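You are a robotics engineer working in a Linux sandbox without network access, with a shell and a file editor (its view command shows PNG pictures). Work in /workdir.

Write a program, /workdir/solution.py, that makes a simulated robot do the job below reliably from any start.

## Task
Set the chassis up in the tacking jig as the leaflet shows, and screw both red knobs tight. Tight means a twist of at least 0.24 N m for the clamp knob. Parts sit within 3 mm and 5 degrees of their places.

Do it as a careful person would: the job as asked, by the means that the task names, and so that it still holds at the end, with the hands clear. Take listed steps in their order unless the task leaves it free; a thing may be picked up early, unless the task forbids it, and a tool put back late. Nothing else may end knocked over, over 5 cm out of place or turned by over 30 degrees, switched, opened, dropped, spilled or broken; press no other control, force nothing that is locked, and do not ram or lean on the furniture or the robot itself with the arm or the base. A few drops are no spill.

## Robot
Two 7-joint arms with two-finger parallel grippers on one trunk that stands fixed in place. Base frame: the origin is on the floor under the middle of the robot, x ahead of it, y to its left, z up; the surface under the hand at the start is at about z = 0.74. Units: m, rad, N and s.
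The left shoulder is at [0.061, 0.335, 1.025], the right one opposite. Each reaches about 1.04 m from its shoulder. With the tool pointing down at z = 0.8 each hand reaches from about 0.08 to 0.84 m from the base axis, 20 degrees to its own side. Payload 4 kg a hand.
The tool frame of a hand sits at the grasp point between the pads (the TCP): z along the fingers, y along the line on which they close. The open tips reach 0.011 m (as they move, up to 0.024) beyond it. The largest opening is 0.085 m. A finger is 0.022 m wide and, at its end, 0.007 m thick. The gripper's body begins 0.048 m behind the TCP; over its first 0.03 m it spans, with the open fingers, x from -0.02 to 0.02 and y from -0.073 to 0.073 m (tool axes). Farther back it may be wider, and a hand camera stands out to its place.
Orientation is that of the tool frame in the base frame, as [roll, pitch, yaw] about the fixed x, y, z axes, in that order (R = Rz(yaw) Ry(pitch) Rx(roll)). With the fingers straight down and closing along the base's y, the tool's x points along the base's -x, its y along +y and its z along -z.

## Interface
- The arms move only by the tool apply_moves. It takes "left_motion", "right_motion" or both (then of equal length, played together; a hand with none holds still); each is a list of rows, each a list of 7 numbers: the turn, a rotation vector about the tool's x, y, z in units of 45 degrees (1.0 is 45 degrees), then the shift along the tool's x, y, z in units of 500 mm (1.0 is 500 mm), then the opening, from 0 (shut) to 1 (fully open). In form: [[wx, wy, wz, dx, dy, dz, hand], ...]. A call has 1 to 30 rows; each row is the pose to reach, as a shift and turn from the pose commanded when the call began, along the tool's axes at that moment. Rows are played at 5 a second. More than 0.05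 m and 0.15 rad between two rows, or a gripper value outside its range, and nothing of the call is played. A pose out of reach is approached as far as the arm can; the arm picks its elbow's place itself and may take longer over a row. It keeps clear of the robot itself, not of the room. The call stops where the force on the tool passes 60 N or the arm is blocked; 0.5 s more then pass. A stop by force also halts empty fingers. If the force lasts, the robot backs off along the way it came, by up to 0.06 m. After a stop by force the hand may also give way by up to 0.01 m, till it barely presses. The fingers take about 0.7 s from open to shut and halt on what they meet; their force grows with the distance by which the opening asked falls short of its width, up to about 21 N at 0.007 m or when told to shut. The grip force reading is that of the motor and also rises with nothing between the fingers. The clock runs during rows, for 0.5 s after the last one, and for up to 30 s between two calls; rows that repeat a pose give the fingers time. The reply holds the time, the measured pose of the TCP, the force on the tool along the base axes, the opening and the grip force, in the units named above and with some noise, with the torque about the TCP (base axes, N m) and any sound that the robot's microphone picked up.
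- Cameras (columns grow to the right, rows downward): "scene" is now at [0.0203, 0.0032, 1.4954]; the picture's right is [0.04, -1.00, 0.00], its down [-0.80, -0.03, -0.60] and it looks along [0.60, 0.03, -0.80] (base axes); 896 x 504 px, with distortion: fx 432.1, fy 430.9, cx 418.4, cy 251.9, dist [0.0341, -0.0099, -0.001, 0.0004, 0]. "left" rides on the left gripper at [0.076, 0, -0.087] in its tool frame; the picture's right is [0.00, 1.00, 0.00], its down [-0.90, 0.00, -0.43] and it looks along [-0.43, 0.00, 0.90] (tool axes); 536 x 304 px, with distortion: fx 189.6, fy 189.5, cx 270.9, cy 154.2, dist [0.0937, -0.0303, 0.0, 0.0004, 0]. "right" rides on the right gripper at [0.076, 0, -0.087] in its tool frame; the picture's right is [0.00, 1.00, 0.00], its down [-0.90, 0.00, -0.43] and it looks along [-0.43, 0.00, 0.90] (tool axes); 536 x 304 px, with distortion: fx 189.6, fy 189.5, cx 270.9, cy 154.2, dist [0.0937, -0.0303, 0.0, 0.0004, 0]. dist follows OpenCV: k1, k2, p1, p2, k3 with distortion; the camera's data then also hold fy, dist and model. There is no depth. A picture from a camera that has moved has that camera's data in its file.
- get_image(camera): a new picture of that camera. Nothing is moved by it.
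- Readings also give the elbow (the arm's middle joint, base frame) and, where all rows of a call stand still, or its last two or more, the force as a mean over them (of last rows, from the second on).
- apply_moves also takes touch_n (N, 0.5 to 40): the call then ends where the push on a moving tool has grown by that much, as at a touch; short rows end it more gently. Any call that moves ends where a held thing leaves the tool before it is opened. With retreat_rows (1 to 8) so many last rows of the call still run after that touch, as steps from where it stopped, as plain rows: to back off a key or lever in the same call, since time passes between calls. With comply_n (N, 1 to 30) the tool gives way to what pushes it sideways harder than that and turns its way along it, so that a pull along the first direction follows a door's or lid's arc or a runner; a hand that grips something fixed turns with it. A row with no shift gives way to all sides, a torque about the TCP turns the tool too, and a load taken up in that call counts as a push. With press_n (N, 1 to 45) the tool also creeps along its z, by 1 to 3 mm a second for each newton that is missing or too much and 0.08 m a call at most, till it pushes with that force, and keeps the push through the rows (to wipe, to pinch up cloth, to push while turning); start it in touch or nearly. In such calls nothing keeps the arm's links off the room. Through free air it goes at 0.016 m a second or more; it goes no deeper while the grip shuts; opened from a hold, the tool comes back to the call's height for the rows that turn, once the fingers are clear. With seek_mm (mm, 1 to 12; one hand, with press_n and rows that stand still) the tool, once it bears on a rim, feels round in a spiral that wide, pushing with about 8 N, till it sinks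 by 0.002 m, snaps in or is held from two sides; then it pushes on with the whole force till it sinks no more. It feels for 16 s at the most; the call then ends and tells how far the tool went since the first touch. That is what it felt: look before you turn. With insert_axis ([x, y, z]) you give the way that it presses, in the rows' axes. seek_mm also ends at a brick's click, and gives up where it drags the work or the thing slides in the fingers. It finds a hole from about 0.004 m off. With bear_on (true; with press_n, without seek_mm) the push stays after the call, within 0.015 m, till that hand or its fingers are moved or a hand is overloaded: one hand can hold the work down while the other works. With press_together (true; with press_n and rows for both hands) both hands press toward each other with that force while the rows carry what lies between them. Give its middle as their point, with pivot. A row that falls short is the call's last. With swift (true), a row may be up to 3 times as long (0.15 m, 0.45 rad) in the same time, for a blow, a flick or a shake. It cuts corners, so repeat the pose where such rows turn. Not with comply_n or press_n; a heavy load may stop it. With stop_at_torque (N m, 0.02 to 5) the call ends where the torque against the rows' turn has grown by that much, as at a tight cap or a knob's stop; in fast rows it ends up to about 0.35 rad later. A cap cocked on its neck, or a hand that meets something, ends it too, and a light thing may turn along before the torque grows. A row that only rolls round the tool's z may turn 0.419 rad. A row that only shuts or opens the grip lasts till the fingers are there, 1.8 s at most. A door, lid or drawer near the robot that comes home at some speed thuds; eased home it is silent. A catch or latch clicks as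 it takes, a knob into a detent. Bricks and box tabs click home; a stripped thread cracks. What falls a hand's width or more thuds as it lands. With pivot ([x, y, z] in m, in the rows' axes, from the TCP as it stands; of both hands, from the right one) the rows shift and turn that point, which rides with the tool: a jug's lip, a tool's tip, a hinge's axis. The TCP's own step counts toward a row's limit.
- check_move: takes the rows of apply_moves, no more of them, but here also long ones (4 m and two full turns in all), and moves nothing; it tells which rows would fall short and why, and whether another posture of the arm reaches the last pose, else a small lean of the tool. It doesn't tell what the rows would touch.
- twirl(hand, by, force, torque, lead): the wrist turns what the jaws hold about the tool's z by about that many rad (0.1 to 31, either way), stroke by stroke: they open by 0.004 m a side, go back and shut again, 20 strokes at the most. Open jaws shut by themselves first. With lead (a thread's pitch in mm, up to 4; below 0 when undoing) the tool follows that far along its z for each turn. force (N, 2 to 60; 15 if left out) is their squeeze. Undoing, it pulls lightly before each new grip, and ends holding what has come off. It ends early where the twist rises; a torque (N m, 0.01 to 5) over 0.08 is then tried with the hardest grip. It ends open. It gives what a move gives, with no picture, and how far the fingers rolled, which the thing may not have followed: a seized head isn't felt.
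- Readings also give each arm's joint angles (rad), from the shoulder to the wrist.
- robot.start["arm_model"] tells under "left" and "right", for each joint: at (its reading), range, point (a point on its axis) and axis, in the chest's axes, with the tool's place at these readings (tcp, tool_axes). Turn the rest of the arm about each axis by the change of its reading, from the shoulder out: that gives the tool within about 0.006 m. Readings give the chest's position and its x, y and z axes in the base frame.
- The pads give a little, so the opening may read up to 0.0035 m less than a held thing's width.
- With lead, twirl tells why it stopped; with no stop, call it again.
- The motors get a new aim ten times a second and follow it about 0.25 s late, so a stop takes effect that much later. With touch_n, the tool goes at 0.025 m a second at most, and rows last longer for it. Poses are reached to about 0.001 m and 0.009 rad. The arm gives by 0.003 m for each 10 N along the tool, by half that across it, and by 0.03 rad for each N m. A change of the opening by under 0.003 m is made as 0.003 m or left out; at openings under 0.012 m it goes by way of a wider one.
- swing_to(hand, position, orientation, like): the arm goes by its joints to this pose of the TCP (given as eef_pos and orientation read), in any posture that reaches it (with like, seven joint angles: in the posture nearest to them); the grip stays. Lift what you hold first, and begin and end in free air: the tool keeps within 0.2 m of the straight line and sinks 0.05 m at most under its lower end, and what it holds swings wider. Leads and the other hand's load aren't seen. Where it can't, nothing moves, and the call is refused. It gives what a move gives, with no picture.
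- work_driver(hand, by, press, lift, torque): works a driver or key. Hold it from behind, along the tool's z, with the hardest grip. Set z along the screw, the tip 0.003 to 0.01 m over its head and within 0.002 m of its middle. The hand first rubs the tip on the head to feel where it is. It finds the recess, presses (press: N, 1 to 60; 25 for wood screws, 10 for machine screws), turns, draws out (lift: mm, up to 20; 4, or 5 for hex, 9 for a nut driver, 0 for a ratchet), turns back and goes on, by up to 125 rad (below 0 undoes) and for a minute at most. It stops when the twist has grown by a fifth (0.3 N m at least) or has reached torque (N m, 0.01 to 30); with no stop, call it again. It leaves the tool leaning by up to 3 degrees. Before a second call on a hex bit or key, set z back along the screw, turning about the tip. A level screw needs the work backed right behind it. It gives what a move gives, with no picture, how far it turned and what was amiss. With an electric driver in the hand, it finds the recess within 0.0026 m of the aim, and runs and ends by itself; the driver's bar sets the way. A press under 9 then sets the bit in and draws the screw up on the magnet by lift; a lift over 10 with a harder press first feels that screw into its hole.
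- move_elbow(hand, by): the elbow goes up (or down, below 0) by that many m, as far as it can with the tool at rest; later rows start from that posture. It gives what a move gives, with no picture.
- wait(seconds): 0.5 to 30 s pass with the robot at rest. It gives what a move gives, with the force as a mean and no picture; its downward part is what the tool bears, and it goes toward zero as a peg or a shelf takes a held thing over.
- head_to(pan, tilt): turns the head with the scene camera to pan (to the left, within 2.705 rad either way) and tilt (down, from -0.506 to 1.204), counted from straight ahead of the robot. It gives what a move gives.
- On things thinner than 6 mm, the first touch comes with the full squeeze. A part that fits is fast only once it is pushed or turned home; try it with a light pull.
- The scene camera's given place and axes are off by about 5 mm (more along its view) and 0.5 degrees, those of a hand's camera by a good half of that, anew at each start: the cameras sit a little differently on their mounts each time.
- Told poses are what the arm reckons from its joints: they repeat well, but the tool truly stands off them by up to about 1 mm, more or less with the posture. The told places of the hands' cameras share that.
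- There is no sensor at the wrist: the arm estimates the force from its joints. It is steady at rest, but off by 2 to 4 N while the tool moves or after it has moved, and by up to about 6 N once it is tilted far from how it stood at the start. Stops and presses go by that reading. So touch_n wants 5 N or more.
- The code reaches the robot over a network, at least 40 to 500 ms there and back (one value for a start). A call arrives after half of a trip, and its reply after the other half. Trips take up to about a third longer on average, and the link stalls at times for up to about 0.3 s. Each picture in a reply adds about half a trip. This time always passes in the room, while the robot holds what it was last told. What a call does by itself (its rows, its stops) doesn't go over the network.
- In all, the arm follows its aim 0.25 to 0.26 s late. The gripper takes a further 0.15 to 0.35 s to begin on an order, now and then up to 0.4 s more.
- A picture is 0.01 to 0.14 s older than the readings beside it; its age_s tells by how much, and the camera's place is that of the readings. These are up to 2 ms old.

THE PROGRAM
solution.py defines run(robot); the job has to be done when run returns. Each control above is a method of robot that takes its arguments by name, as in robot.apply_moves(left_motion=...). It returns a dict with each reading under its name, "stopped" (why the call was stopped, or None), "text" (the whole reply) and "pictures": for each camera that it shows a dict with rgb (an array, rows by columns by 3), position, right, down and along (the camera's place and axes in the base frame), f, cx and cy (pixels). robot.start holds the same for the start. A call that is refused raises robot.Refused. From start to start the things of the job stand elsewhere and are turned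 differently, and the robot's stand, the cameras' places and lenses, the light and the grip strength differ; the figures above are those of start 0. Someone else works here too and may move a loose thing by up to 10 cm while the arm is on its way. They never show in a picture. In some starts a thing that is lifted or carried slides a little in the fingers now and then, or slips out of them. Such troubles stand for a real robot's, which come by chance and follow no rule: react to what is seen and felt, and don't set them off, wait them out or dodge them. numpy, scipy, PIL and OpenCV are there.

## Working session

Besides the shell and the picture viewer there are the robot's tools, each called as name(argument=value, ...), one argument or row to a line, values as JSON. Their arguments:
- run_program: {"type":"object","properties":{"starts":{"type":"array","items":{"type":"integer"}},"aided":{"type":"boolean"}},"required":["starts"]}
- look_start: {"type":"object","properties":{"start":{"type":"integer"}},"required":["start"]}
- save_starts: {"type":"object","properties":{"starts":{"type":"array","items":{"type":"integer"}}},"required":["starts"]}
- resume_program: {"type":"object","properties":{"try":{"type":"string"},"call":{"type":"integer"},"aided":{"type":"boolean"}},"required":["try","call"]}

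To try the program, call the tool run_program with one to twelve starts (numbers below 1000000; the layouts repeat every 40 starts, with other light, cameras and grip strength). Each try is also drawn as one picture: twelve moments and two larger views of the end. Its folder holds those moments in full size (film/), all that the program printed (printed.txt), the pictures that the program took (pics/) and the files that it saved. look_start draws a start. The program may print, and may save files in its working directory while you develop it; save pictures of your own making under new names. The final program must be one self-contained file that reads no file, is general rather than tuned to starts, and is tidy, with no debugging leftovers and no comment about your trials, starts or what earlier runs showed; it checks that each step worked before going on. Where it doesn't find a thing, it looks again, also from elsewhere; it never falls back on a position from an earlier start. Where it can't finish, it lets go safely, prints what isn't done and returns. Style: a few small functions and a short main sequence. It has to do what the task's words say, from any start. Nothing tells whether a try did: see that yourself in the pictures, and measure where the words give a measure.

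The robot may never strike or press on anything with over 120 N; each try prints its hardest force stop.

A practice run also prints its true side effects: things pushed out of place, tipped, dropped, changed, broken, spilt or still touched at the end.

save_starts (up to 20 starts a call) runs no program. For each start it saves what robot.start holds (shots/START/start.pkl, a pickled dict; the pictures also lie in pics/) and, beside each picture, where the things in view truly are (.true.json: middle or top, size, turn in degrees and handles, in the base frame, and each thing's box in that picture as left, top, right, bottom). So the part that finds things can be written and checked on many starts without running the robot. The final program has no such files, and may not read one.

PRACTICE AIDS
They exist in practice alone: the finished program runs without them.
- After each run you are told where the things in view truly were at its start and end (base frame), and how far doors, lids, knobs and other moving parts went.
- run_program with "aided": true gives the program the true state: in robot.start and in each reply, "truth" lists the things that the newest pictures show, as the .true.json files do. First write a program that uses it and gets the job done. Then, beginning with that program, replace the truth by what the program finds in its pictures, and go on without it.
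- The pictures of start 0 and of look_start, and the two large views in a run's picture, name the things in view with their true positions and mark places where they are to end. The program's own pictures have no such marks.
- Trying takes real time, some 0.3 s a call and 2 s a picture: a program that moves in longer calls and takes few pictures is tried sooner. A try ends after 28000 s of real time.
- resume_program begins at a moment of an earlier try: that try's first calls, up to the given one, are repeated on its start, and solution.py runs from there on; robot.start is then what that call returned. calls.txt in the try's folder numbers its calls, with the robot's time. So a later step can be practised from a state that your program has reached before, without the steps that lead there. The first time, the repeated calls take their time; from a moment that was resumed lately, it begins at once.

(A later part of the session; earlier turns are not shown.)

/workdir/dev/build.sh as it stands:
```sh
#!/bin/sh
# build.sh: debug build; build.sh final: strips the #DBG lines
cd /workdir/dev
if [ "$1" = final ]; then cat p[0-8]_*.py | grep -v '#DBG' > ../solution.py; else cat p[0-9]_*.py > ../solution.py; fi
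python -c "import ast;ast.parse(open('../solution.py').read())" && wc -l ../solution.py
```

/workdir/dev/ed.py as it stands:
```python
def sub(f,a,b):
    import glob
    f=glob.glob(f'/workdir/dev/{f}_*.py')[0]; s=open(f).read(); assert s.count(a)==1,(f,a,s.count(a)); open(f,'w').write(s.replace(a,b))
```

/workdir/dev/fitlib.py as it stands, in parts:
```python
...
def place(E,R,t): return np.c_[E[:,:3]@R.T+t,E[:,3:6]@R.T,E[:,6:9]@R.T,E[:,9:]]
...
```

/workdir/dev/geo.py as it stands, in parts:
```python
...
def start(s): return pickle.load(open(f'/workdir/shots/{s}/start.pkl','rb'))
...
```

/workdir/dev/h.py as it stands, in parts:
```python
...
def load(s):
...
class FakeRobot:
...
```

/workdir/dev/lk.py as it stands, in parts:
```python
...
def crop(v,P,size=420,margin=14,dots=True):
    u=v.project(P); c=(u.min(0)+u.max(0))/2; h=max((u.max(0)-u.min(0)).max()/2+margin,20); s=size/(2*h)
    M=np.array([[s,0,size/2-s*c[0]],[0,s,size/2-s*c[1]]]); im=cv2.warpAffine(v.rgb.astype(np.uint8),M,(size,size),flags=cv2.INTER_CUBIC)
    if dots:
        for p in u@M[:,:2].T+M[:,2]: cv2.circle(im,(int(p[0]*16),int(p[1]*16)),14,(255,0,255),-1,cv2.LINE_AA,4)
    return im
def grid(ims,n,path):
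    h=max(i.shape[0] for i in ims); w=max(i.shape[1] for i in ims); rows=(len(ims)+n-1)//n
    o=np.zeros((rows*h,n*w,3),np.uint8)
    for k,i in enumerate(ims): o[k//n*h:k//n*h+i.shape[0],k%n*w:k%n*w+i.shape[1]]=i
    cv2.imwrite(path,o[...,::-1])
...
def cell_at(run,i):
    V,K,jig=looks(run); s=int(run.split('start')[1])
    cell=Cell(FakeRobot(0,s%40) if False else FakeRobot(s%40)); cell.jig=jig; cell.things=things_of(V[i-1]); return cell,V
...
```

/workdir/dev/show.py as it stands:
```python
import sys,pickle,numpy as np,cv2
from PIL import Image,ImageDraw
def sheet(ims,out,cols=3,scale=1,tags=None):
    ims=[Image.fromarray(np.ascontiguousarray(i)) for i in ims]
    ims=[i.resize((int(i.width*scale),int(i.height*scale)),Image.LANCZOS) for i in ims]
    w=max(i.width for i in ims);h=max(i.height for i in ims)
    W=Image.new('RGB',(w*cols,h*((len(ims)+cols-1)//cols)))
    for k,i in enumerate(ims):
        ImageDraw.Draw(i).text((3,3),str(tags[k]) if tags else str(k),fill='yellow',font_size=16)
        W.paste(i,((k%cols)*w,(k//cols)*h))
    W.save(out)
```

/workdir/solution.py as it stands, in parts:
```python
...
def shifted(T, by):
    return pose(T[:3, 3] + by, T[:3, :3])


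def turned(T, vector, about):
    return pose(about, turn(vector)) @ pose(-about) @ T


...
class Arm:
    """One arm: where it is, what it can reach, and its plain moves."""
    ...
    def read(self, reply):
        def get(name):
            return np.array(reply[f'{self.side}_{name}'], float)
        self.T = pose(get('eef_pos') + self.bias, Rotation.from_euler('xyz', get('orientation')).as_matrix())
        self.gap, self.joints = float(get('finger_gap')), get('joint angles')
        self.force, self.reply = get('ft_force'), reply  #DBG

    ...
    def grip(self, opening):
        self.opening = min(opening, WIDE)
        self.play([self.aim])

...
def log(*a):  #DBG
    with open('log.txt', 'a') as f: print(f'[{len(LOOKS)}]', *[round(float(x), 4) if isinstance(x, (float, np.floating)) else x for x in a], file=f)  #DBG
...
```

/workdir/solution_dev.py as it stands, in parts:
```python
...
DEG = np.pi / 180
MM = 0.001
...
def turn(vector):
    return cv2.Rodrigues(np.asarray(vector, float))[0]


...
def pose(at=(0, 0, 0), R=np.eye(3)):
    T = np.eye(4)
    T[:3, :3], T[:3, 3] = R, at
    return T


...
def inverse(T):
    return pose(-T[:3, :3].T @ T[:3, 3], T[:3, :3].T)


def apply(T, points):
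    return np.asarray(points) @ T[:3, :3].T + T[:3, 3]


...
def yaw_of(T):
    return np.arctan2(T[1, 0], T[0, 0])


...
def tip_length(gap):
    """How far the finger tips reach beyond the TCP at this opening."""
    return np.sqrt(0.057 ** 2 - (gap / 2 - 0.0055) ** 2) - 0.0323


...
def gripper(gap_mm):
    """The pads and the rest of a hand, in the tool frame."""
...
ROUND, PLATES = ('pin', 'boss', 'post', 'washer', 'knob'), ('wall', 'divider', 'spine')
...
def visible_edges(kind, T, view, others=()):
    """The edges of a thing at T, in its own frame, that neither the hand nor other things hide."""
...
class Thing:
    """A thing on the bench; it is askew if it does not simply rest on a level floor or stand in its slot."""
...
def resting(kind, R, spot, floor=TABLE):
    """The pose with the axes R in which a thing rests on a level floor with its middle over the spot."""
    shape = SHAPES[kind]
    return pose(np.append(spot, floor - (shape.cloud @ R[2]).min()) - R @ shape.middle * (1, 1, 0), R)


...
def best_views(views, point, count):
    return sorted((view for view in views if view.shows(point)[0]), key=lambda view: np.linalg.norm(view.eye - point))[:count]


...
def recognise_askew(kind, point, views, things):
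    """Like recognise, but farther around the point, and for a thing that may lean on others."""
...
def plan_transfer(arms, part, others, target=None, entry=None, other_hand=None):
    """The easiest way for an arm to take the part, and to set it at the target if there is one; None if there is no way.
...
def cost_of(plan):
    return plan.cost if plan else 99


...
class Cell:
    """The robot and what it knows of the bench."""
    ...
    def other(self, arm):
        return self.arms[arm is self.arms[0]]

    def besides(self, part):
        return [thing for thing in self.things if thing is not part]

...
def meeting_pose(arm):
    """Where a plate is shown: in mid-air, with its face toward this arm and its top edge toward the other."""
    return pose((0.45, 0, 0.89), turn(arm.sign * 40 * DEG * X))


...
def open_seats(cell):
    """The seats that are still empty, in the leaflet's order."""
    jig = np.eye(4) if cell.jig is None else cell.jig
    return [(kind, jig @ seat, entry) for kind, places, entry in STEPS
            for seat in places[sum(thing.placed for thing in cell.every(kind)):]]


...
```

```bash
cd /workdir/dev; sed -n 290,530p p8_work.py
```

```text
        if arm.load:
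            stand_aside(cell, arm, taken)
        raise
    finally:
        let_go(arm, plan.opening)


def pass_in_front(cell, arm, target):
    """Takes the load round the chassis instead of over it, if the target is on its other side."""
    here, there = (apply(inverse(cell.jig), T[:3, 3]) for T in (arm.aim, target))
    if here[0] * np.sign(there[0]) < 0.08:
        travel(cell, arm, shifted(target, apply(cell.jig, (there[0], -0.12, 0.09)) - target[:3, 3]) @ inverse(arm.hold))


def deliver(cell, plan, target, entry):
    """Takes the load to a target on the table or, with an entry height, to its seat in the jig."""
    arm, aim = plan.arm, plan.place @ inverse(plan.pick) @ plan.start
    with carrying(cell, plan) as part:
        if entry and part.kind in ('post', 'strap', 'washer', 'knob'):
            pass_in_front(cell, arm, aim)
        insert(cell, arm, aim, entry - release_height(part.kind, entry)) if entry else set_down(cell, arm, aim)
        if entry and part.kind == 'knob':
            screw_tight(arm, target)
        part.T, part.placed, part.askew = target, bool(entry), False
    if entry:
        press_home(cell, part) if part.kind in ('bar',) + PLATES else check_seat(cell, arm, part)


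def pick_up(cell, part, plan, target=None, entry=None, other_hand=None):
    """Takes the part as a close look shows it; gives the plan for that, or None if it lies less handily than thought."""
    look_again(cell, part, plan)
    planned, plan = plan.cost, plan_transfer([plan.arm], part, cell.besides(part), target, entry, other_hand)
    if cost_of(plan) < planned + 1.5:
        log('PLAN', part.kind, plan.arm.side, round(plan.cost, 2), 'lean', np.arcsin([plan.pick[2, 0], (plan.pick if target is None else plan.place)[2, 0]]) / DEG, 'head', round(yaw_of(plan.pick) / DEG), (inverse(plan.start) @ plan.pick @ pose(Z * tip_length(plan.width)))[:3, 3] * 1000, 'swing', round(np.linalg.norm(turn_of(plan.start[:3, :3].T @ part.T[:3, :3])) / DEG), 'from', part.middle, 'to', target is not None and target[:3, 3], 'seat' if entry else 'stop', plan.arm.reply['time'])  #DBG
        take(cell, part, plan)
        return plan


def transfer(cell, part, plan, target, entry=None):
    plan = pick_up(cell, part, plan, target, entry)
    if plan:
        deliver(cell, plan, target, entry)


def hand_over(cell, plate, plan, goal, entry):
    """Pinches a plate that lies flat by its edges, and passes it to the other hand, which takes it to the goal."""
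    giver, plan = plan.arm, pick_up(cell, plate, plan, meeting_pose(plan.arm))
    if not plan:
        return
    with carrying(cell, plan), showing(cell, giver, plan.place) as taker:
        check_hold(giver, giver.look())
        plate.T, plate.askew = giver.T @ giver.hold, True
        in_the_way = apply(giver.T, np.vstack([shape.cloud for shape in gripper(round(plan.opening / MM))]))
        onward = plan_transfer([taker], plate, cell.besides(plate), goal, entry, in_the_way)
        onward = onward and pick_up(cell, plate, onward, goal, entry, in_the_way)
        if not onward:
            raise Trouble(f'the {plate.kind} could not be handed over')
    deliver(cell, onward, goal, entry)


def pull_rack(cell):
    """Draws the rack a little closer, by one of its middle plates, if the spine plate stands far beyond reach."""
    if cell.rack_pulled or not cell.every('rack') or not cell.loose('spine'):
        return
    rack, spine = cell.every('rack')[0], cell.loose('spine')[0]
    arm, T = nearer_arm(cell, spine.middle), pose(spine.middle + 0.03 * Z, tool_axes(0))
    beyond = (arm.drawn_in(T) - T)[:3, 3]
    by = unit(beyond) * min(np.linalg.norm(beyond) - 0.005, 0.038)
    handle = min(cell.loose(*PLATES), key=lambda plate: np.linalg.norm(plate.middle - rack.middle))
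    plan = np.linalg.norm(beyond) > 0.02 and plan_transfer([arm], handle, cell.besides(handle))
    plan = plan and pick_up(cell, handle, plan)
    if plan:
        cell.rack_pulled, before = True, arm.T
        arm.move(shifted(arm.aim, by), 0.004, touch_n=20)
        log('pull', by * 1000, (arm.T - before)[:3, 3] * 1000, arm.force)  #DBG
        for thing in [rack] + cell.loose(*PLATES):
            thing.T = shifted(thing.T, (arm.T - before)[:3, 3] * (1, 1, 0))
        let_go(arm, plan.opening)


# ---------------------------------------------------------------- choosing the next move

def free_spots(cell, part):
    """Bare places on the table that both arms reach, the handiest first."""
    bare = height_at(height_map(cell.things), BENCH) < TABLE + MM
    room = cv2.distanceTransform(bare.astype(np.uint8), cv2.DIST_L2, 5) * CELL - SHAPES[part.kind].radius
    cost = np.linalg.norm(BENCH - (0.46, 0), axis=2) + 4 * np.maximum(0.055 - room, 0) + (BENCH[..., 0] < cell.jig[0, 3] - 0.29) + (room < 0.015)
    for _ in range(3):
        spot = BENCH[np.unravel_index(cost.argmin(), cost.shape)]
        cost[np.linalg.norm(BENCH - spot, axis=2) < 0.08] = np.inf
        yield spot


def stopover_tilts(part):
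    """The tilts at which a part may be put down on its way: a long one on its side is tipped over to fall flat."""
    if part.on_side:
        return [40 * DEG]
    overturned = part.T[2, 2] < 0.5 and (part.kind == 'knob' or part.T[2, 2] > -0.5)
    return [0, 90 * DEG] if part.kind in ROUND and overturned else [0]


def find_stopover(cell, part, goal=None, entry=None):
    """A plan that brings the part to a free place from which it can go on to the goal: (cost from there, plan, place)."""
    kind, others = part.kind, cell.besides(part)
    if not plan_transfer(cell.arms, part, others):
        return None
    for spot in free_spots(cell, part):
        options = []
        for tilt in stopover_tilts(part):
            for yaw in headings(kind, tilt, 45):
                stop, upright = (resting(kind, turn(yaw * Z) @ turn(t * X), spot) for t in (tilt, 0))
                first = plan_transfer(cell.arms, part, others, stop)
                if first and tilt > 45 * DEG:
                    onward = 1 + cost_of(plan_transfer(cell.arms, Thing(kind, stop), others, upright))
                else:
                    onward = cost_of(first and plan_transfer(cell.arms, Thing(kind, upright), others, goal, entry))
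                if onward < cost_of(None):
                    options.append((first.cost + onward, (onward, first, stop)))
        if options:
            return min(options, key=lambda option: option[0])[1]


def put_aside(cell, parts):
    """Moves the first of these parts that a hand can get at to a free place."""
    for part in parts:
        stopover = find_stopover(cell, part)
        if stopover:
            return transfer(cell, part, *stopover[1:])
    raise Trouble('a part is out of reach or has too little room around it')


def riders(cell, base):
    """The loose parts that lie on this thing."""
    covered = widened(height_map([base]), 0.005)
    return [part for part in cell.loose() if height_at(covered, part.middle) > TABLE + MM and
            part.cloud[:, 2].min() > base.cloud[:, 2].min()]


def crowding(cell, part):
    """The loose parts that leave the hand too little room to take this one, the nearest first."""
    others = cell.besides(part)
    close = [other for other in near(cell.loose(*GRIPS if part.askew else MOVABLE), part.middle, 0.12) if other is not part]
    close.sort(key=lambda other: np.linalg.norm(other.middle - part.middle))
    limit = cost_of(plan_transfer(cell.arms, part, others)) - 2
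    for groups in ([[other] for other in close], [close]):
        for group in groups:
            if limit > 0 and cost_of(plan_transfer(cell.arms, part, [thing for thing in others if thing not in group])) < limit:
                return group
    return []


def hemmed_in(cell):
    """The loose parts that will be hard to get at once the parts before them are in the jig."""
    fixed, built = [thing for thing in cell.things if thing not in cell.loose()], []
    for kind, goal, _ in open_seats(cell):
        for part in near(cell.loose(kind), cell.jig[:3, 3], 0.22) if kind in MOVABLE else ():
            if cost_of(plan_transfer(cell.arms, part, fixed + built)) > cost_of(plan_transfer(cell.arms, part, fixed)) + 1.5:
                yield part
        built.append(Thing(kind, goal))


def advance(cell, kind, goal, entry):
    """Does the next thing that brings a part of this kind to the goal."""
    if not cell.loose(kind):
        raise Trouble(f'no {kind} was found')
    part = min(cell.loose(kind), key=lambda part: np.linalg.norm(part.middle - goal[:3, 3]) - part.askew)
    in_the_way = [other for other in riders(cell, cell.things[0]) + riders(cell, part) if other is not part]
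    if in_the_way:
        return put_aside(cell, in_the_way)
    if kind in PLATES and part.on_side:
        plan = min((plan_transfer([arm], part, cell.besides(part), meeting_pose(arm)) for arm in cell.arms), key=cost_of)
        return hand_over(cell, part, plan, goal, entry) if plan else put_aside(cell, crowding(cell, part))
    plan = plan_transfer(cell.arms, part, cell.besides(part), goal, entry)
    stopover = kind not in PLATES and cost_of(plan) > 2 and find_stopover(cell, part, goal, entry)
    if stopover and stopover[0] < cost_of(plan) - 1:
        plan, goal, entry = *stopover[1:], None
    in_the_way = cost_of(plan) > 3 and crowding(cell, part)
    if in_the_way or not plan:
        return put_aside(cell, in_the_way)
    transfer(cell, part, plan, goal, entry)


def open_seats(cell):
    """The seats that are still empty, in the leaflet's order."""
    jig = np.eye(4) if cell.jig is None else cell.jig
    return [(kind, jig @ seat, entry) for kind, places, entry in STEPS
            for seat in places[sum(thing.placed for thing in cell.every(kind)):]]


def assemble(cell):
    for _ in range(6):
        part = next(hemmed_in(cell), None)
        if part is None:
            break
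        put_aside(cell, riders(cell, part) + [part] + crowding(cell, part))
    for kind, goal, entry in open_seats(cell):
        if kind == 'wall':
            pull_rack(cell)
        left = len(open_seats(cell))
        for _ in range(8):
            advance(cell, kind, goal, entry)
            if len(open_seats(cell)) < left:
                break
        else:
            raise Trouble(f'the {kind} did not get to its seat')


def work(cell):
    """Assembles the parts; after a trouble it looks over the bench again, for as long as that gets it further."""
    to_do = []
    while not to_do or (to_do[-1] and to_do.count(to_do[-1]) < 6):
        try:
            if cell.jig is None:
                find_jig(cell)
            survey(cell)
            assemble(cell)
        except Trouble as trouble:
            print(f'Looking again: {trouble}')
            log('TROUBLE', trouble, cell.arms[0].reply['time'], cell.arms[1].reply['time'])  #DBG
        except Exception:  #DBG
            log('CRASH', traceback.format_exc()); print('CRASH'); break  #DBG
        to_do.append(len(open_seats(cell)))


def run(robot):
    cell = Cell(robot)
    start_log(cell)  #DBG
    for arm in cell.arms:
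        with contextlib.suppress(Trouble):
            arm.swing_home()
    work(cell)
    for arm in cell.arms:
        with contextlib.suppress(Trouble):
            park(cell, arm)
    left = [kind for kind, _, _ in open_seats(cell)]
    print(f'Not in place: {", ".join(left)}' if left else 'The chassis is set up and both knobs are tight.')
    end_log(cell)  #DBG
```

```bash
cd /workdir/dev; ./build.sh; cat py.sh h.py lk.py lg.sh; time ./py.sh smoke.py 0 22
```

```text
1810 ../solution.py
#!/bin/sh
PYTHONPATH=/workdir/dev:$PYTHONPATH python "$@"
import pickle,json,time,sys,glob,os
sys.path.insert(0,'/workdir/dev')
from show import sheet
exec(compile(''.join(open(f).read() for f in sorted(glob.glob('/workdir/dev/p[0-9]_*.py'))),'/workdir/solution_dev.py','exec'))
open('/workdir/solution_dev.py','w').write(''.join(open(f).read() for f in sorted(glob.glob('/workdir/dev/p[0-9]_*.py'))))
np.set_printoptions(precision=3,suppress=True,linewidth=170)
NAMES={'chassis channel':'channel','spine plate':'spine','vented end wall':'wall','arched divider':'divider','copper backing bar':'bar','locating pin':'pin','weld boss':'boss','heel post':'post','clamp strap':'strap','thick washer':'washer','clamp knob':'knob'}
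STARTS=[0,5,7,9,10,15,18,22,24,25,26,38,39]
def load(s):
    f=[f for f in sorted(glob.glob(f'/workdir/runs/01[0-2]_start{s}/shots.pkl'))][-1]
    S=pickle.load(open(f,'rb')); mounts={k:np.zeros(6) for k in ('left','right','scene')}
    V=[]; truth=[]
    for p in S:
        v=View(p,mounts[p['side']],p['T'],p['gap']); v.side=p['side']; v.tag=p['tag']; V.append(v)
        for t in p['truth'] or []:
            k=NAMES.get(t['name'],t['name'])
            if not any(u['kind']==k and np.allclose(u['centre'],t['centre'],atol=0.004) for u in truth): truth.append(dict(t,kind=k))
    return V,truth
def overlay(v,P,scale=4,margin=10,size=None):
    u=v.project(P); lo=np.maximum(u.min(0)-margin,0).astype(int); hi=np.minimum(u.max(0)+margin,v.size).astype(int)
    if size: scale=size/max(hi-lo)
    im=cv2.resize(v.rgb[lo[1]:hi[1],lo[0]:hi[0]].astype(np.uint8),None,fx=scale,fy=scale,interpolation=cv2.INTER_CUBIC)
    for p in (u-lo+.5)*scale-.5: cv2.circle(im,(int(p[0]*16),int(p[1]*16)),14,(255,0,255),-1,cv2.LINE_AA,4)
    return im
def loadcal(s):
    V,truth=load(s); out,m=pickle.load(open(f'/tmp/cal{s}.pkl','rb'))
    for v in V: v.mount[:]=m[v.side]
    return V,truth,out
def rect(v,o,ex,ey,w,h,res=0.001,step=0.05):
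    a=np.arange(-w/2,w/2,res); b=np.arange(-h/2,h/2,res); A,B=np.meshgrid(a,b)
    im=sample(v.rgb,v.project(np.array(o)+A[...,None]*ex+B[...,None]*ey)).astype(np.uint8)
    for k in range(-20,21):
        x=int(round((k*step+w/2)/res)); y=int(round((k*step+h/2)/res)); c=(255,0,0) if k==0 else (0,255,255)
        if 0<=x<im.shape[1]: im[::5,x]=c
        if 0<=y<im.shape[0]: im[y,::5]=c
    return im
class FakeRobot:
    def __init__(s,st): s.start=pickle.load(open(f'/workdir/shots/{st}/start.pkl','rb'))
from h import *
def looks(run):
    L,K,jig=pickle.load(open(glob.glob(f'/workdir/runs/{run}/looks.pkl')[0],'rb'))
    V=[]
    for l in L:
        t=l['told']; v=View(dict(right=t[:3,0],down=t[:3,1],along=t[:3,2],position=t[:3,3],f=l['focal'][0],fy=l['focal'][1],cx=l['centre'][0],cy=l['centre'][1],dist=l['dist'],rgb=l['rgb']),l['mount'],l['tool'],l['gap']); v.info=l; V.append(v)
    return V,K,jig
def things_of(v):
    o=[]
    for k,T,p in v.info['things']:
        t=Thing(k,T); t.placed=p; o.append(t)
    return o
def crop(v,P,size=420,margin=14,dots=True):
    u=v.project(P); c=(u.min(0)+u.max(0))/2; h=max((u.max(0)-u.min(0)).max()/2+margin,20); s=size/(2*h)
    M=np.array([[s,0,size/2-s*c[0]],[0,s,size/2-s*c[1]]]); im=cv2.warpAffine(v.rgb.astype(np.uint8),M,(size,size),flags=cv2.INTER_CUBIC)
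    if dots:
        for p in u@M[:,:2].T+M[:,2]: cv2.circle(im,(int(p[0]*16),int(p[1]*16)),14,(255,0,255),-1,cv2.LINE_AA,4)
    return im
def grid(ims,n,path):
    h=max(i.shape[0] for i in ims); w=max(i.shape[1] for i in ims); rows=(len(ims)+n-1)//n
    o=np.zeros((rows*h,n*w,3),np.uint8)
    for k,i in enumerate(ims): o[k//n*h:k//n*h+i.shape[0],k%n*w:k%n*w+i.shape[1]]=i
    cv2.imwrite(path,o[...,::-1])
def label(im,t):
    im=np.ascontiguousarray(im); cv2.putText(im,t,(4,16),0,0.5,(0,0,0),3); cv2.putText(im,t,(4,16),0,0.5,(255,255,0),1); return im
def cell_at(run,i):
    V,K,jig=looks(run); s=int(run.split('start')[1])
    cell=Cell(FakeRobot(0,s%40) if False else FakeRobot(s%40)); cell.jig=jig; cell.things=things_of(V[i-1]); return cell,V
if __name__=='__main__':
    # lk.py run kept|raw idx...   (indices as in the log, 1-based)
    V,K,jig=looks(sys.argv[1]); ids=[int(a) for a in sys.argv[3:]]; ims=[]
    if sys.argv[2]=='raw':
        ims=[label(cv2.resize(V[i-1].rgb.astype(np.uint8),None,fx=1.4,fy=1.4,interpolation=cv2.INTER_CUBIC),str(i)) for i in ids]; grid(ims,2,'/workdir/v/a.png')
    else:
        for i,kind,T,tag in K:
            if i+1 in ids: ims.append(label(crop(V[i],apply(T,visible_edges(kind,T,V[i])[:,:3]),380),f'{i+1} {kind} {tag}'))
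        grid(ims,4,'/workdir/v/a.png')
#!/bin/sh
# lg.sh run pattern [before] [after]
grep -v -e ' jig ' -e ' large ' -e ' plate ' /workdir/runs/$1/log.txt | sed -e 's/  */ /g' -e 's/\[ /[/g' -e 's/-0\. /0 /g' -e 's/-0\.\]/0]/g' -e 's/\b0\. /0 /g' -e 's/\b0\.\]/0]/g' -e 's/stopped in row . (.* hand): it sank and bears.*/SANK/' | grep -E -B${3:-0} -A${4:-0} "$2" | cut -c1-${W:-260}
0 The chassis is set up and both knobs are tight.
   sim 1018 calls 429 lead 0.03 cpu 31 stops 4
22 The chassis is set up and both knobs are tight.
   sim 961 calls 401 lead 0.115 cpu 27 stops 2
real	0m59.018s
user	0m57.182s
sys	0m2.015s
```

```bash
cd /workdir/dev; cat t4b.py; (time ./py.sh t4b.py 0 5) > /tmp/o1.txt 2>&1 & (time ./py.sh t4b.py 24 25) > /tmp/o2.txt 2>&1; wait; cat /tmp/o1.txt /tmp/o2.txt | cut -c1-220
```

```text
from lk import *
import h
h.log=lambda *a:None
for s in [int(a) for a in sys.argv[1:]]:
    V,truth,out=loadcal(s); cell=Cell(FakeRobot(s)); cell.jig=pickle.load(open(f'/tmp/things{s}.pkl','rb'))[0][1]; cell.things=[Thing('jig',cell.jig)]
    h.sweep=lambda cell:[v for v in V if v.tag=='survey']
    h.close_views=lambda cell,arm,p,R,d=0:[v for v in V if v.tag in('survey','cal')]
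    t0=time.time(); survey(cell); pickle.dump([(t.kind,t.T) for t in cell.things],open(f'/tmp/things{s}.pkl','wb'))
    print(s,len(cell.things),round(time.time()-t0),[f"{t['kind']} {t['centre']}" for t in truth if t['kind'] in GRIPS and min([np.linalg.norm(u.middle-t['centre']) for u in cell.things if u.kind==t['kind']]+[1])>0.005],flush=True)
0 25 75 []
5 25 79 []

real	2m34.487s
user	2m32.503s
sys	0m0.894s
24 25 95 []
25 25 72 []

real	2m47.021s
user	2m45.056s
sys	0m0.794s
```

```bash
cd /workdir/dev; W=200 ./lg.sh 018_start2 'TROUBLE' 6 12 | tail -60
```

```text
[32] PRESS bar [0.66 0.51] TRUE [-0.1 -0.5 9.6] t0
[32] redrive left [-0.6 0.03 -2.26] [0.58 0.7 -0.72 1.84 0.77 0.75 -0.93]
[34] again bar 0.86 [1.24 -0.25 -0.32] tilt 0 2 TRUE [-0.2 0.2 0.3] t0
[34] PLAN bar left 1.32 lean [7.5 7.5] head -45 [24. 0 6.5] swing 0 from [0.38 -0.07 0.75] to [0.67 -0.07 0.76] seat 268.9
[34] down [-0.11 -0.37 -0.36] None
[34] gap 0.0159 [1. -1. 1.9]
[34] TROUBLE the bar slipped out of the fingers 283.9 197.3
[50] small bar 0.85 [0.55 -0.08 0.76] 11;
[50] small strap 0.91 [0.64 -0.42 0.75] 0; 0.90 [0.63 -0.27 0.75] 0; 0.45 [1.04 -0.52 0.74] 0;
[50] small knob 0.90 [0.48 -0.2 0.75] 0; 0.87 [0.87 -0.32 0.75] 0;
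[50] small boss 0.75 [0.68 -0.24 0.75] 0; 0.72 [0.56 -0.3 0.75] 0;
[50] small post 0.75 [0.81 -0.08 0.77] 0; 0.75 [0.82 -0.16 0.77] 0;
[50] small pin 0.71 [0.81 -0.44 0.76] 0; 0.70 [0.54 -0.15 0.76] 0; 0.38 [0.53 0.17 0.76] 5;
[50] small washer 0.64 [0.75 -0.38 0.77] 0; 0.63 [0.75 -0.33 0.77] 0; 0.42 [0.81 -0.44 0.76] 0;
[52] again bar 0.79 [0.26 -0.71 0.55] tilt 10 2 TRUE [-0.8 1.3 -0.2] t13
[52] PLAN bar left 1.45 lean [17.44 7.5 ] head -31 [24. 0 6.5] swing 0 from [0.55 -0.08 0.76] to [0.67 -0.07 0.76] seat 381.9
[52] down [0.08 -0.64 0.55] None
[52] gap 0.0165 [1. 0 1.5]
[53] hold 0.91 [-0.4 0.15 0 ][0 0 -0.1] 0.0159 TRUE [-0.8 0.6 -1. ] t2
--
[100] lower [0.28 0.08 -0.17] [-0.01 -0.13 -0.13] [0.2 0.1 3.5] False
[100] PRESS divider [-0.2 0.2] TRUE [0.9 -0.5 45.6] t0
[102] again spine 0.95 [-0.43 1.39 -0.33] tilt 0 2 TRUE [1.4 -0.8 0.3] t0
[102] PLAN spine left 0.21 lean [0 0] head -73 [0 0 13.] swing 0 from [0.75 0.34 0.77] to [0.67 0 0.77] seat 850.8
[102] down [-0.36 -0.27 -0.69] None
[102] gap 0.0019 [-0.4 0.3 -0.1]
[102] TROUBLE the spine slipped out of the fingers 864.7 649.0
[110] redrive right [-2.25 0.07 -1.7 ] [0.16 0.36 -0.57 1.93 0.46 0.8 -0.98]
[118] small strap 0.91 [0.64 -0.42 0.75] 0; 0.90 [0.63 -0.27 0.75] 0; 0.54 [1.01 -0.49 0.83] 0;
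[118] small knob 0.90 [0.87 -0.32 0.75] 0; 0.85 [0.48 -0.2 0.75] 0;
[118] small post 0.70 [0.81 -0.08 0.77] 0; 0.67 [0.82 -0.16 0.77] 0;
[118] small washer 0.70 [0.75 -0.38 0.77] 0; 0.66 [0.75 -0.33 0.77] 0; 0.39 [0.72 0.02 0.77] 0;
[134] TROUBLE no spine was found 982.2 1007.8
[150] small strap 0.91 [0.64 -0.42 0.75] 0; 0.91 [0.63 -0.27 0.75] 0; 0.43 [1.04 -0.52 0.74] 0;
[150] small knob 0.90 [0.48 -0.2 0.75] 0; 0.88 [0.87 -0.32 0.75] 0;
[150] small post 0.76 [0.82 -0.16 0.77] 0; 0.76 [0.81 -0.08 0.77] 0;
[150] small washer 0.64 [0.75 -0.38 0.77] 0; 0.63 [0.75 -0.33 0.77] 0; 0.48 [0.61 0.14 0.76] 0;
[166] TROUBLE no spine was found 1131.8 1157.2
[182] small strap 0.92 [0.64 -0.42 0.75] 0; 0.90 [0.63 -0.27 0.75] 0;
[182] small knob 0.89 [0.48 -0.2 0.75] 0; 0.89 [0.87 -0.32 0.75] 0;
[182] small post 0.77 [0.81 -0.08 0.77] 0; 0.65 [0.82 -0.16 0.77] 0; 0.25 [1.02 -0.5 0.84] 79;
[182] small washer 0.66 [0.75 -0.38 0.77] 0; 0.65 [0.75 -0.33 0.77] 0; 0.38 [0.63 -0.03 0.77] 20;
[198] TROUBLE no spine was found 1282.1 1306.7
[214] small strap 0.91 [0.64 -0.42 0.75] 0; 0.90 [0.63 -0.27 0.75] 0; 0.57 [1.01 -0.49 0.84] 0;
[214] small knob 0.90 [0.87 -0.32 0.75] 0; 0.88 [0.48 -0.2 0.75] 0;
[214] small post 0.71 [0.81 -0.08 0.77] 0; 0.66 [0.82 -0.16 0.77] 0;
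[214] small washer 0.70 [0.75 -0.38 0.77] 0; 0.67 [0.75 -0.33 0.77] 0; 0.31 [0.63 0.02 0.77] 0;
[230] TROUBLE no spine was found 1430.8 1456.3
[230] END 1569 cpu 396
```

```bash
cd /workdir/dev; cat > t23.py <<'EOF'
from lk import *
cell,V=cell_at('018_start2',120)
print([(t.kind,t.placed) for t in cell.things])
p=np.array([0.75,0.34,0.758])
views=best_views(V[102:118],p,4); print([V.index(v)+1 for v in views],[np.linalg.norm(v.eye-p).round(3) for v in views])
t0=time.time(); score,T=recognise_askew('spine',p,views,cell.things); part=Thing('spine',T,True); print(score,part.middle,T[2,:3],yaw_of(T)/DEG,time.time()-t0)
pickle.dump(T,open('/tmp/flat_spine.pkl','wb'))
grid([crop(v,apply(T,visible_edges('spine',T,v)[:,:3])) for v in views],4,'/workdir/v/a.png')
cell.things.append(part)
for arm in cell.arms:
    t0=time.time(); pl=plan_transfer([arm],part,cell.besides(part),meeting_pose(arm)); print(arm.side,cost_of(pl),time.time()-t0)
    if pl: print(pl.pick,pl.place,pl.opening)
EOF
./py.sh t23.py
```

```text
[('jig', False), ('bar', True), ('channel', True), ('wall', True), ('wall', True), ('divider', True), ('divider', True), ('bar', True), ('boss', True), ('boss', True), ('pin', True), ('pin', True), ('leaflet', False), ('bin', False), ('rack', False), ('block', False), ('strap', False), ('strap', False), ('knob', False), ('knob', False), ('post', False), ('post', False), ('washer', False), ('washer', False)]
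[108, 107, 109, 105] [np.float64(0.286), np.float64(0.292), np.float64(0.314), np.float64(0.35)]
0.7731637926328043 [0.73  0.329 0.76 ] [0.    0.999 0.044] -72.93032931121095 57.729506492614746
left 1.3244345155686568 0.09855437278747559
[[ 0.294 -0.955 -0.042  0.743]
 [-0.956 -0.293 -0.013  0.29 ]
 [ 0.     0.044 -0.999  0.784]
 [ 0.     0.     0.     1.   ]] [[ 1.     0.     0.     0.491]
 [ 0.    -0.643 -0.766  0.006]
 [ 0.     0.766 -0.643  0.92 ]
 [ 0.     0.     0.     1.   ]] 0.049
right 99 0.0790567398071289
```

View /workdir/v/a.png

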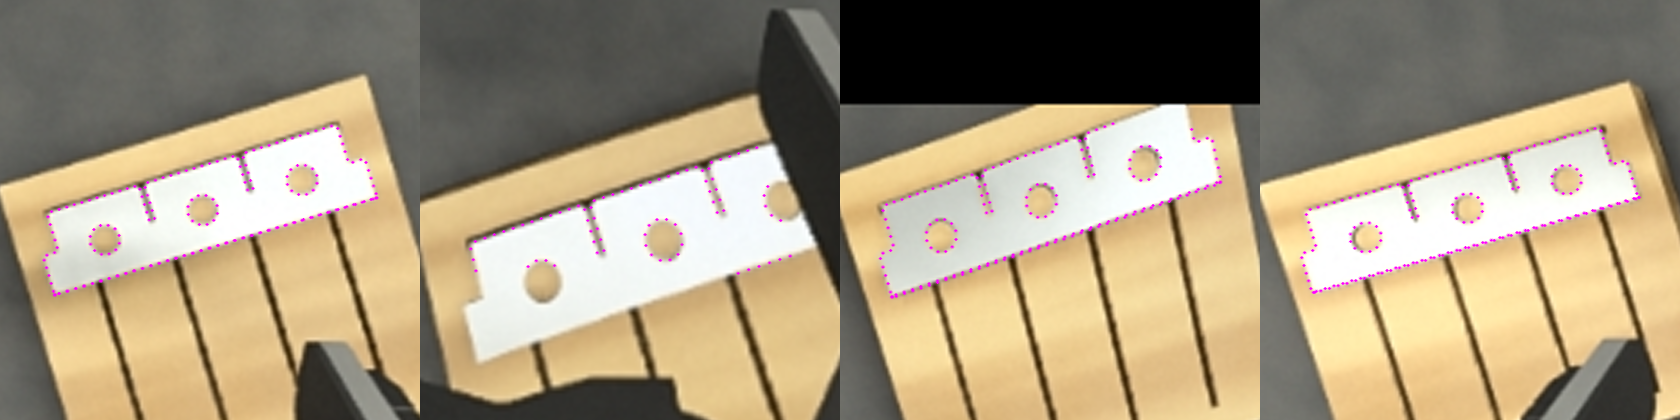

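```bash
cd /workdir/dev; cat > t24.py <<'EOF'
from lk import *
import h
for s in (0,22,5,24):
    things=[Thing(k,T) for k,T in pickle.load(open(f'/tmp/things{s}.pkl','rb'))]
    cell=Cell(FakeRobot(s)); cell.jig=things[0].T; cell.things=[t for t in things if t.kind in('jig','rack','block','leaflet','bin')]
    print(s,cell.jig[:3,3])
    for kind,goal,entry in open_seats(cell):
        if kind in PLATES:
            out=[]
            for giver in cell.arms:
                for yaw in (0,100,200):
                  for flip in (90,):
                    plate=Thing(kind,resting(kind,turn(yaw*DEG*Z)@turn(flip*DEG*X),(0.45,giver.sign*0.2)))
                    plan=plan_transfer([giver],plate,cell.things,meeting_pose(giver))
                    if not plan: out.append('noplan'); continue
                    held=Thing(kind,plan.place@inverse(plan.pick)@plan.start,True)
                    hand=apply(plan.place,np.vstack([shape.cloud for shape in gripper(round(plan.opening/MM))]))
                    on=plan_transfer([cell.other(giver)],held,cell.things,goal,entry,hand)
                    out.append(f'{giver.side[0]} {plan.cost:.1f}/{cost_of(on):.1f}'+(f' g{((inverse(on.start)@on.pick@pose(Z*tip_length(on.width)))[[0,2],3]*1000).round()}' if on else ''))
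            print('  ',kind,*out,sep=' | ')
        t=Thing(kind,goal); t.placed=True; cell.things.append(t)
EOF
./py.sh t24.py
```

```text
Still running in the background as job /tmp/bash_jobs.1000/06adfcb1ba6e (pid 7273).
```

```bash
cat /tmp/bash_jobs.1000/06adfcb1ba6e/stdout; kill -- -$(cat /tmp/bash_jobs.1000/06adfcb1ba6e/pid); cd /workdir/dev; cat > t25.py <<'EOF'
from lk import *
import h, cProfile
s=0
things=[Thing(k,T) for k,T in pickle.load(open(f'/tmp/things{s}.pkl','rb'))]
cell=Cell(FakeRobot(s)); cell.jig=things[0].T; cell.things=[t for t in things if t.kind in('jig','rack','block','leaflet','bin')]
kind,goal,entry=[o for o in open_seats(cell) if o[0]=='wall'][0]
giver=cell.arms[0]
plate=Thing(kind,resting(kind,turn(0*DEG*Z)@turn(90*DEG*X),(0.45,giver.sign*0.2)))
plan=plan_transfer([giver],plate,cell.things,meeting_pose(giver))
held=Thing(kind,plan.place@inverse(plan.pick)@plan.start,True)
print(held.T,held.on_side,flush=True)
hand=apply(plan.place,np.vstack([shape.cloud for shape in gripper(round(plan.opening/MM))]))
print(len(hand))
t0=time.time(); on=plan_transfer([cell.other(giver)],held,cell.things,goal,entry,None); print(on,time.time()-t0,flush=True)
t0=time.time(); on=plan_transfer([cell.other(giver)],held,cell.things,goal,entry,hand); print(on,time.time()-t0)
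EOF
timeout 200 ./py.sh t25.py
```

```text
[[ 1.     0.     0.     0.45 ]
 [ 0.     0.766 -0.643  0.   ]
 [ 0.     0.643  0.766  0.89 ]
 [ 0.     0.     0.     1.   ]] False
4586
Plan(arm=<h.Arm object at 0x7f73eff24cd0>, start=array([[ 1.   ,  0.   ,  0.   ,  0.45 ],
       [ 0.   ,  0.766, -0.643,  0.   ],
       [ 0.   ,  0.643,  0.766,  0.89 ],
       [ 0.   ,  0.   ,  0.   ,  1.   ]]), width=np.float64(0.002), opening=0.014, cost=np.float64(3.854278739307053), pick=array([[ 0.924,  0.   ,  0.383,  0.433],
       [-0.246, -0.766,  0.594, -0.027],
       [ 0.293, -0.643, -0.708,  0.922],
       [ 0.   ,  0.   ,  0.   ,  1.   ]]), place=array([[ 0.924, -0.002,  0.383,  0.604],
       [-0.002, -1.   , -0.001,  0.123],
       [ 0.383,  0.   , -0.924,  0.812],
       [ 0.   ,  0.   ,  0.   ,  1.   ]])) 1.8308465480804443
Plan(arm=<h.Arm object at 0x7f73eff24cd0>, start=array([[ 1.   ,  0.   ,  0.   ,  0.45 ],
       [ 0.   ,  0.766, -0.643,  0.   ],
       [ 0.   ,  0.643,  0.766,  0.89 ],
       [ 0.   ,  0.   ,  0.   ,  1.   ]]), width=np.float64(0.002), opening=0.014, cost=np.float64(3.854278739307053), pick=array([[ 0.924,  0.   ,  0.383,  0.433],
       [-0.246, -0.766,  0.594, -0.027],
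       [ 0.293, -0.643, -0.708,  0.922],
       [ 0.   ,  0.   ,  0.   ,  1.   ]]), place=array([[ 0.924, -0.002,  0.383,  0.604],
       [-0.002, -1.   , -0.001,  0.123],
       [ 0.383,  0.   , -0.924,  0.812],
       [ 0.   ,  0.   ,  0.   ,  1.   ]])) 15.173833131790161
```

```bash
cd /workdir/dev; python - <<'EOF'
from ed import sub
sub('p5',"""            free = np.array([self.other_hand.query(apply(T, np.vstack([pads, rest.cloud])))[0].min() > 0.009 for T in poses])
""","""            hands = [apply(T, np.vstack([pads, rest.cloud])) for T in poses]
            free = np.array([np.isinf(self.other_hand.query(hand, distance_upper_bound=0.009)[0]).all() for hand in hands])
""")
EOF
timeout 200 ./py.sh t25.py | tail -1; sed -i 's/for yaw in (0,100,200)/for yaw in (20,)/; s/print(\x27  \x27,kind,\*out,sep=\x27 | \x27)/print("  ",kind,*out,sep=" | ",flush=True)/' t24.py; timeout 400 ./py.sh t24.py
```

```text
       [ 0.   ,  0.   ,  0.   ,  1.   ]])) 2.314422130584717
0 [0.621 0.051 0.76 ]
   | wall | l 1.3/3.9 g[-8. 19.] | r 1.4/4.0 g[-12.  19.]
   | wall | l 1.3/3.9 g[-8. 19.] | r 1.4/4.1 g[-8. 19.]
   | divider | l 1.3/1.0 g[-0. 13.] | r 1.4/1.0 g[ 0. 13.]
   | divider | l 1.3/1.0 g[-0. 13.] | r 1.4/1.0 g[ 0. 13.]
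   | spine | l 1.3/1.0 g[-0. 13.] | r 1.4/1.0 g[ 0. 13.]
22 [0.721 0.099 0.76 ]
   | wall | l 1.3/3.6 g[-0. 19.] | r 1.4/6.1 g[-4. 31.]
   | wall | l 1.3/3.8 g[-8. 19.] | r 1.4/4.2 g[-8. 19.]
   | divider | l 1.3/1.8 g[ 4. 16.] | r 1.4/1.5 g[-8. 13.]
   | divider | l 1.3/1.4 g[ 4. 13.] | r 1.4/2.1 g[-12.  19.]
   | spine | l 1.3/2.6 g[ 8. 19.] | r 1.4/1.1 g[ 0. 13.]
5 [0.621 0.051 0.76 ]
   | wall | l 1.3/3.9 g[-8. 19.] | r 1.4/4.0 g[-12.  19.]
   | wall | l 1.3/3.5 g[-0. 19.] | r 1.4/3.8 g[ 0. 19.]
   | divider | l 1.3/1.0 g[-0. 13.] | r 1.4/1.0 g[ 0. 13.]
   | divider | l 1.3/1.0 g[-0. 13.] | r 1.4/1.0 g[ 0. 13.]
   | spine | l 1.3/1.0 g[-0. 13.] | r 1.4/1.0 g[ 0. 13.]
24 [ 0.671 -0.001  0.76 ]
   | wall | l 1.3/3.5 g[-0. 19.] | r 1.4/3.9 g[ 0. 19.]
   | wall | l 1.3/3.8 g[-8. 19.] | r 1.4/4.2 g[-8. 19.]
   | divider | l 1.3/1.0 g[-0. 13.] | r 1.4/1.3 g[-4. 13.]
   | divider | l 1.3/1.0 g[-0. 13.] | r 1.4/1.5 g[ 4. 13.]
   | spine | l 1.3/1.0 g[-0. 13.] | r 1.4/1.1 g[ 0. 13.]
```

```bash
cd /workdir/dev; for s in 0 22 5; do W=150 ./lg.sh 018_start$s 'PLAN (wall|divider|spine)'; done
```

```text
[72] PLAN wall left 3.08 lean [22.5 22.5] head -25 [-8. 0 19.] swing 0 from [0.64 0.37 0.77] to [0.62 0.12 0.77] seat 591.7
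--
[76] PLAN wall left 3.09 lean [22.5 22.5] head -25 [-8. 0 19.] swing 0 from [0.66 0.4 0.77] to [0.62 -0.02 0.77] seat 637.9
--
[82] PLAN divider left 0.06 lean [0 0] head -25 [0 0 13.] swing 0 from [0.61 0.3 0.77] to [0.62 0.07 0.77] seat 722.0
--
[86] PLAN divider left 0.07 lean [0 0] head -25 [0 0 13.] swing 0 from [0.62 0.33 0.77] to [0.62 0.03 0.77] seat 765.4
--
[90] PLAN spine left 0.17 lean [0 0] head 65 [0 0 13.] swing 0 from [0.71 0.31 0.77] to [0.62 0.05 0.77] seat 832.5
[68] PLAN wall left 0.05 lean [0 0] head 1 [0 0 13.] swing 0 from [0.74 0.47 0.77] to False stop 562.3
--
[70] PLAN wall left 3.0 lean [22.5 22.5] head 1 [-8. 0 19.] swing 0 from [0.71 0.46 0.77] to [0.72 0.17 0.77] seat 581.9
--
[74] PLAN wall left 3.02 lean [22.5 22.5] head 1 [-8. 0 19.] swing 0 from [0.71 0.5 0.77] to [0.72 0.03 0.77] seat 630.5
--
[80] PLAN wall left 3.48 lean [24.06 15. ] head 0 [-12. 0 25.] swing 0 from [0.72 0.03 0.8 ] to [0.72 0.03 0.77] seat 760.4
--
[90] PLAN divider left 0.06 lean [0 0] head 2 [0 0 13.] swing 0 from [0.71 0.39 0.77] to [0.72 0.12 0.77] seat 940.3
--
[94] PLAN divider left 0.09 lean [4. 4.] head 2 [0 0 13.] swing 0 from [0.71 0.42 0.77] to [0.72 0.08 0.77] seat 988.7
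--
[98] PLAN spine left 0.77 lean [7.5 7.5] head 92 [0 0 13.] swing 2 from [0.79 0.44 0.77] to [0.72 0.1 0.77] seat 1040.8
[168] PLAN wall left 3.17 lean [15. 15.] head -13 [-12. 0 22.] swing 0 from [0.65 0.39 0.77] to [0.62 0.12 0.77] seat 1359.8
--
[172] PLAN wall left 3.07 lean [22.5 22.5] head -13 [-8. 0 19.] swing 0 from [0.66 0.43 0.77] to [0.62 -0.02 0.77] seat 1415.4
--
[176] PLAN divider left 0.06 lean [0 0] head -13 [0 0 13.] swing 0 from [0.64 0.32 0.77] to [0.62 0.07 0.77] seat 1469.8
--
[180] PLAN divider left 0.06 lean [0 0] head -13 [0 0 13.] swing 0 from [0.64 0.36 0.77] to [0.62 0.03 0.77] seat 1522.3
--
[184] PLAN spine left 0.18 lean [0 0] head 77 [0 0 13.] swing 0 from [0.73 0.36 0.77] to [0.62 0.05 0.77] seat 1580.8
```

```bash
cd /workdir/dev; python - <<'EOF'
import pickle
for s in (10,15,18,24,25,26,38,39,0,22,2):
    try:
        d=pickle.load(open(f'/workdir/shots/{s}/start.pkl','rb')); print(s,d['left_eef_pos'],d['right_eef_pos'])
    except Exception as e: print(s,e)
EOF
ls /workdir/shots | wc -l; cat /workdir/runs/018_start22/printed.txt; ls /workdir/runs/018_start22; du -sh /workdir/runs; df -h /workdir | tail -1
```

```text
10 [0.4914, 0.2341, 1.0399] [0.4145, -0.1987, 1.0771]
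15 [0.4177, 0.1915, 1.0867] [0.4934, -0.2281, 1.0246]
18 [0.448, 0.1046, 1.061] [0.4112, -0.2054, 1.1031]
24 [0.5075, 0.195, 1.0526] [0.5142, -0.1753, 1.0279]
25 [0.5052, 0.2014, 1.0452] [0.4242, -0.1773, 1.0784]
26 [0.4968, 0.22, 1.0643] [0.4013, -0.2245, 1.1128]
38 [0.5234, 0.1464, 1.0283] [0.4227, -0.1802, 1.0674]
39 [0.5252, 0.1408, 1.0338] [0.453, -0.2998, 1.0976]
0 [0.4267, 0.1716, 1.1173] [0.4916, -0.2327, 1.0427]
22 [0.4182, 0.1919, 1.1237] [0.4337, -0.1521, 1.1141]
2 [0.5147, 0.1753, 1.0274] [0.498, -0.2174, 1.0508]
40
Looking again: the strap slipped out of the fingers
Looking again: a part is out of reach or has too little room around it
Looking again: the knob does not get tight
Looking again: no knob was found
Looking again: the knob slipped out of the fingers
Looking again: no knob was found
Looking again: the knob slipped out of the fingers
Not in place: knob
placed 19 jig [720.51  99.31]
calls.txt
film
film.png
log.txt
looks.pkl
pics
printed.txt
solution.py
3.3G	/workdir/runs
/dev/vda        252G  4.9G   77G   6% /
```

```bash
cd /workdir/dev; cat > x_drop.py <<'EOF'


# practice harness: lets parts go on purpose, to exercise the recovery
SCEN = {
 10: {('wall', 1): 'mid.5', ('divider', 1): 'high', ('spine', 1): 'lift'},
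 15: {('channel', 1): 'mid.5', ('boss', 1): 'high', ('spine', 1): 'high', ('washer', 1): 'high', ('knob', 1): 'high'},
 18: {('bar', 1): 'high', ('pin', 1): 'high', ('wall', 1): 'high', ('post', 1): 'mid.7', ('strap', 1): 'high'},
 24: {('wall', 1): 'lift', ('divider', 1): 'mid.7', ('strap', 1): 'mid.7', ('washer', 1): 'mid.5', ('knob', 1): 'mid.5'},
 25: {('wall', 1): 'slide', ('divider', 1): 'slide', ('spine', 1): 'slide', ('channel', 1): 'high'},
 26: {('channel', 1): 'mid.8', ('boss', 2): 'mid.8', ('divider', 2): 'mid.3', ('spine', 1): 'mid.6'},
}
KEYS = {10: (0.4914, 0.2341), 15: (0.4177, 0.1915), 18: (0.448, 0.1046), 24: (0.5075, 0.195), 25: (0.5052, 0.2014), 26: (0.4968, 0.22),
        38: (0.5234, 0.1464), 39: (0.5252, 0.1408), 0: (0.4267, 0.1716), 22: (0.4182, 0.1919), 2: (0.5147, 0.1753)}
H = dict(count=collections.Counter(), todo=None, scen={})
run0, deliver0, play0, check0 = run, deliver, Arm.play, check_hold


def run(robot):
    key = min(KEYS, key=lambda k: np.linalg.norm(np.subtract(robot.start['left_eef_pos'][:2], KEYS[k])))
    H['scen'] = SCEN.get(key, {}); log('SCEN', key, H['scen'])
    run0(robot)


def deliver(cell, plan, target, entry):
    kind = plan.arm.load.kind; H['todo'] = None
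    if entry:
        H['count'][kind] += 1; H['todo'] = H['scen'].get((kind, H['count'][kind]))
    deliver0(cell, plan, target, entry)


def drop(arm):
    log('DROP', arm.load.kind, H['todo'], (arm.T @ arm.hold)[:3, 3] * 1000); H['todo'] = None
    load, arm.load = arm.load, None
    arm.grip(max(arm.gap + 0.008, 0.013)); arm.opening = 0; arm.load = load
    play0(arm, [arm.aim] * 2)
    arm.grip(0)


def play(arm, path, **options):
    todo = H['todo'] if arm.load else None
    if todo and todo.startswith('mid') and np.linalg.norm((path[-1] - arm.aim)[:2, 3]) > 0.08:
        d = np.array([np.linalg.norm((P - arm.aim)[:2, 3]) for P in path]); k = int(np.argmax(d > float(todo[3:]) * d[-1])) + 1
        play0(arm, path[:k]); drop(arm); path = path[k:]
    stopped = play0(arm, path, **options)
    if todo == 'lift':
        drop(arm)
    if todo == 'slide':
        H['todo'] = None; log('FAKE SLIDE')
        T = arm.T @ arm.hold
        arm.hold = inverse(arm.T) @ shifted(turned(T, 8 * DEG * T[:3, 1], arm.T[:3, 3]), 0.003 * Z)
    return stopped


def check_hold(arm, view):
    if H['todo'] == 'high':
        drop(arm)
    check0(arm, view)


Arm.play = play
EOF
cat p[0-9]_*.py x_drop.py > ../solution.py; python -c "import ast;ast.parse(open('../solution.py').read())"
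```

```text
(no output)
```

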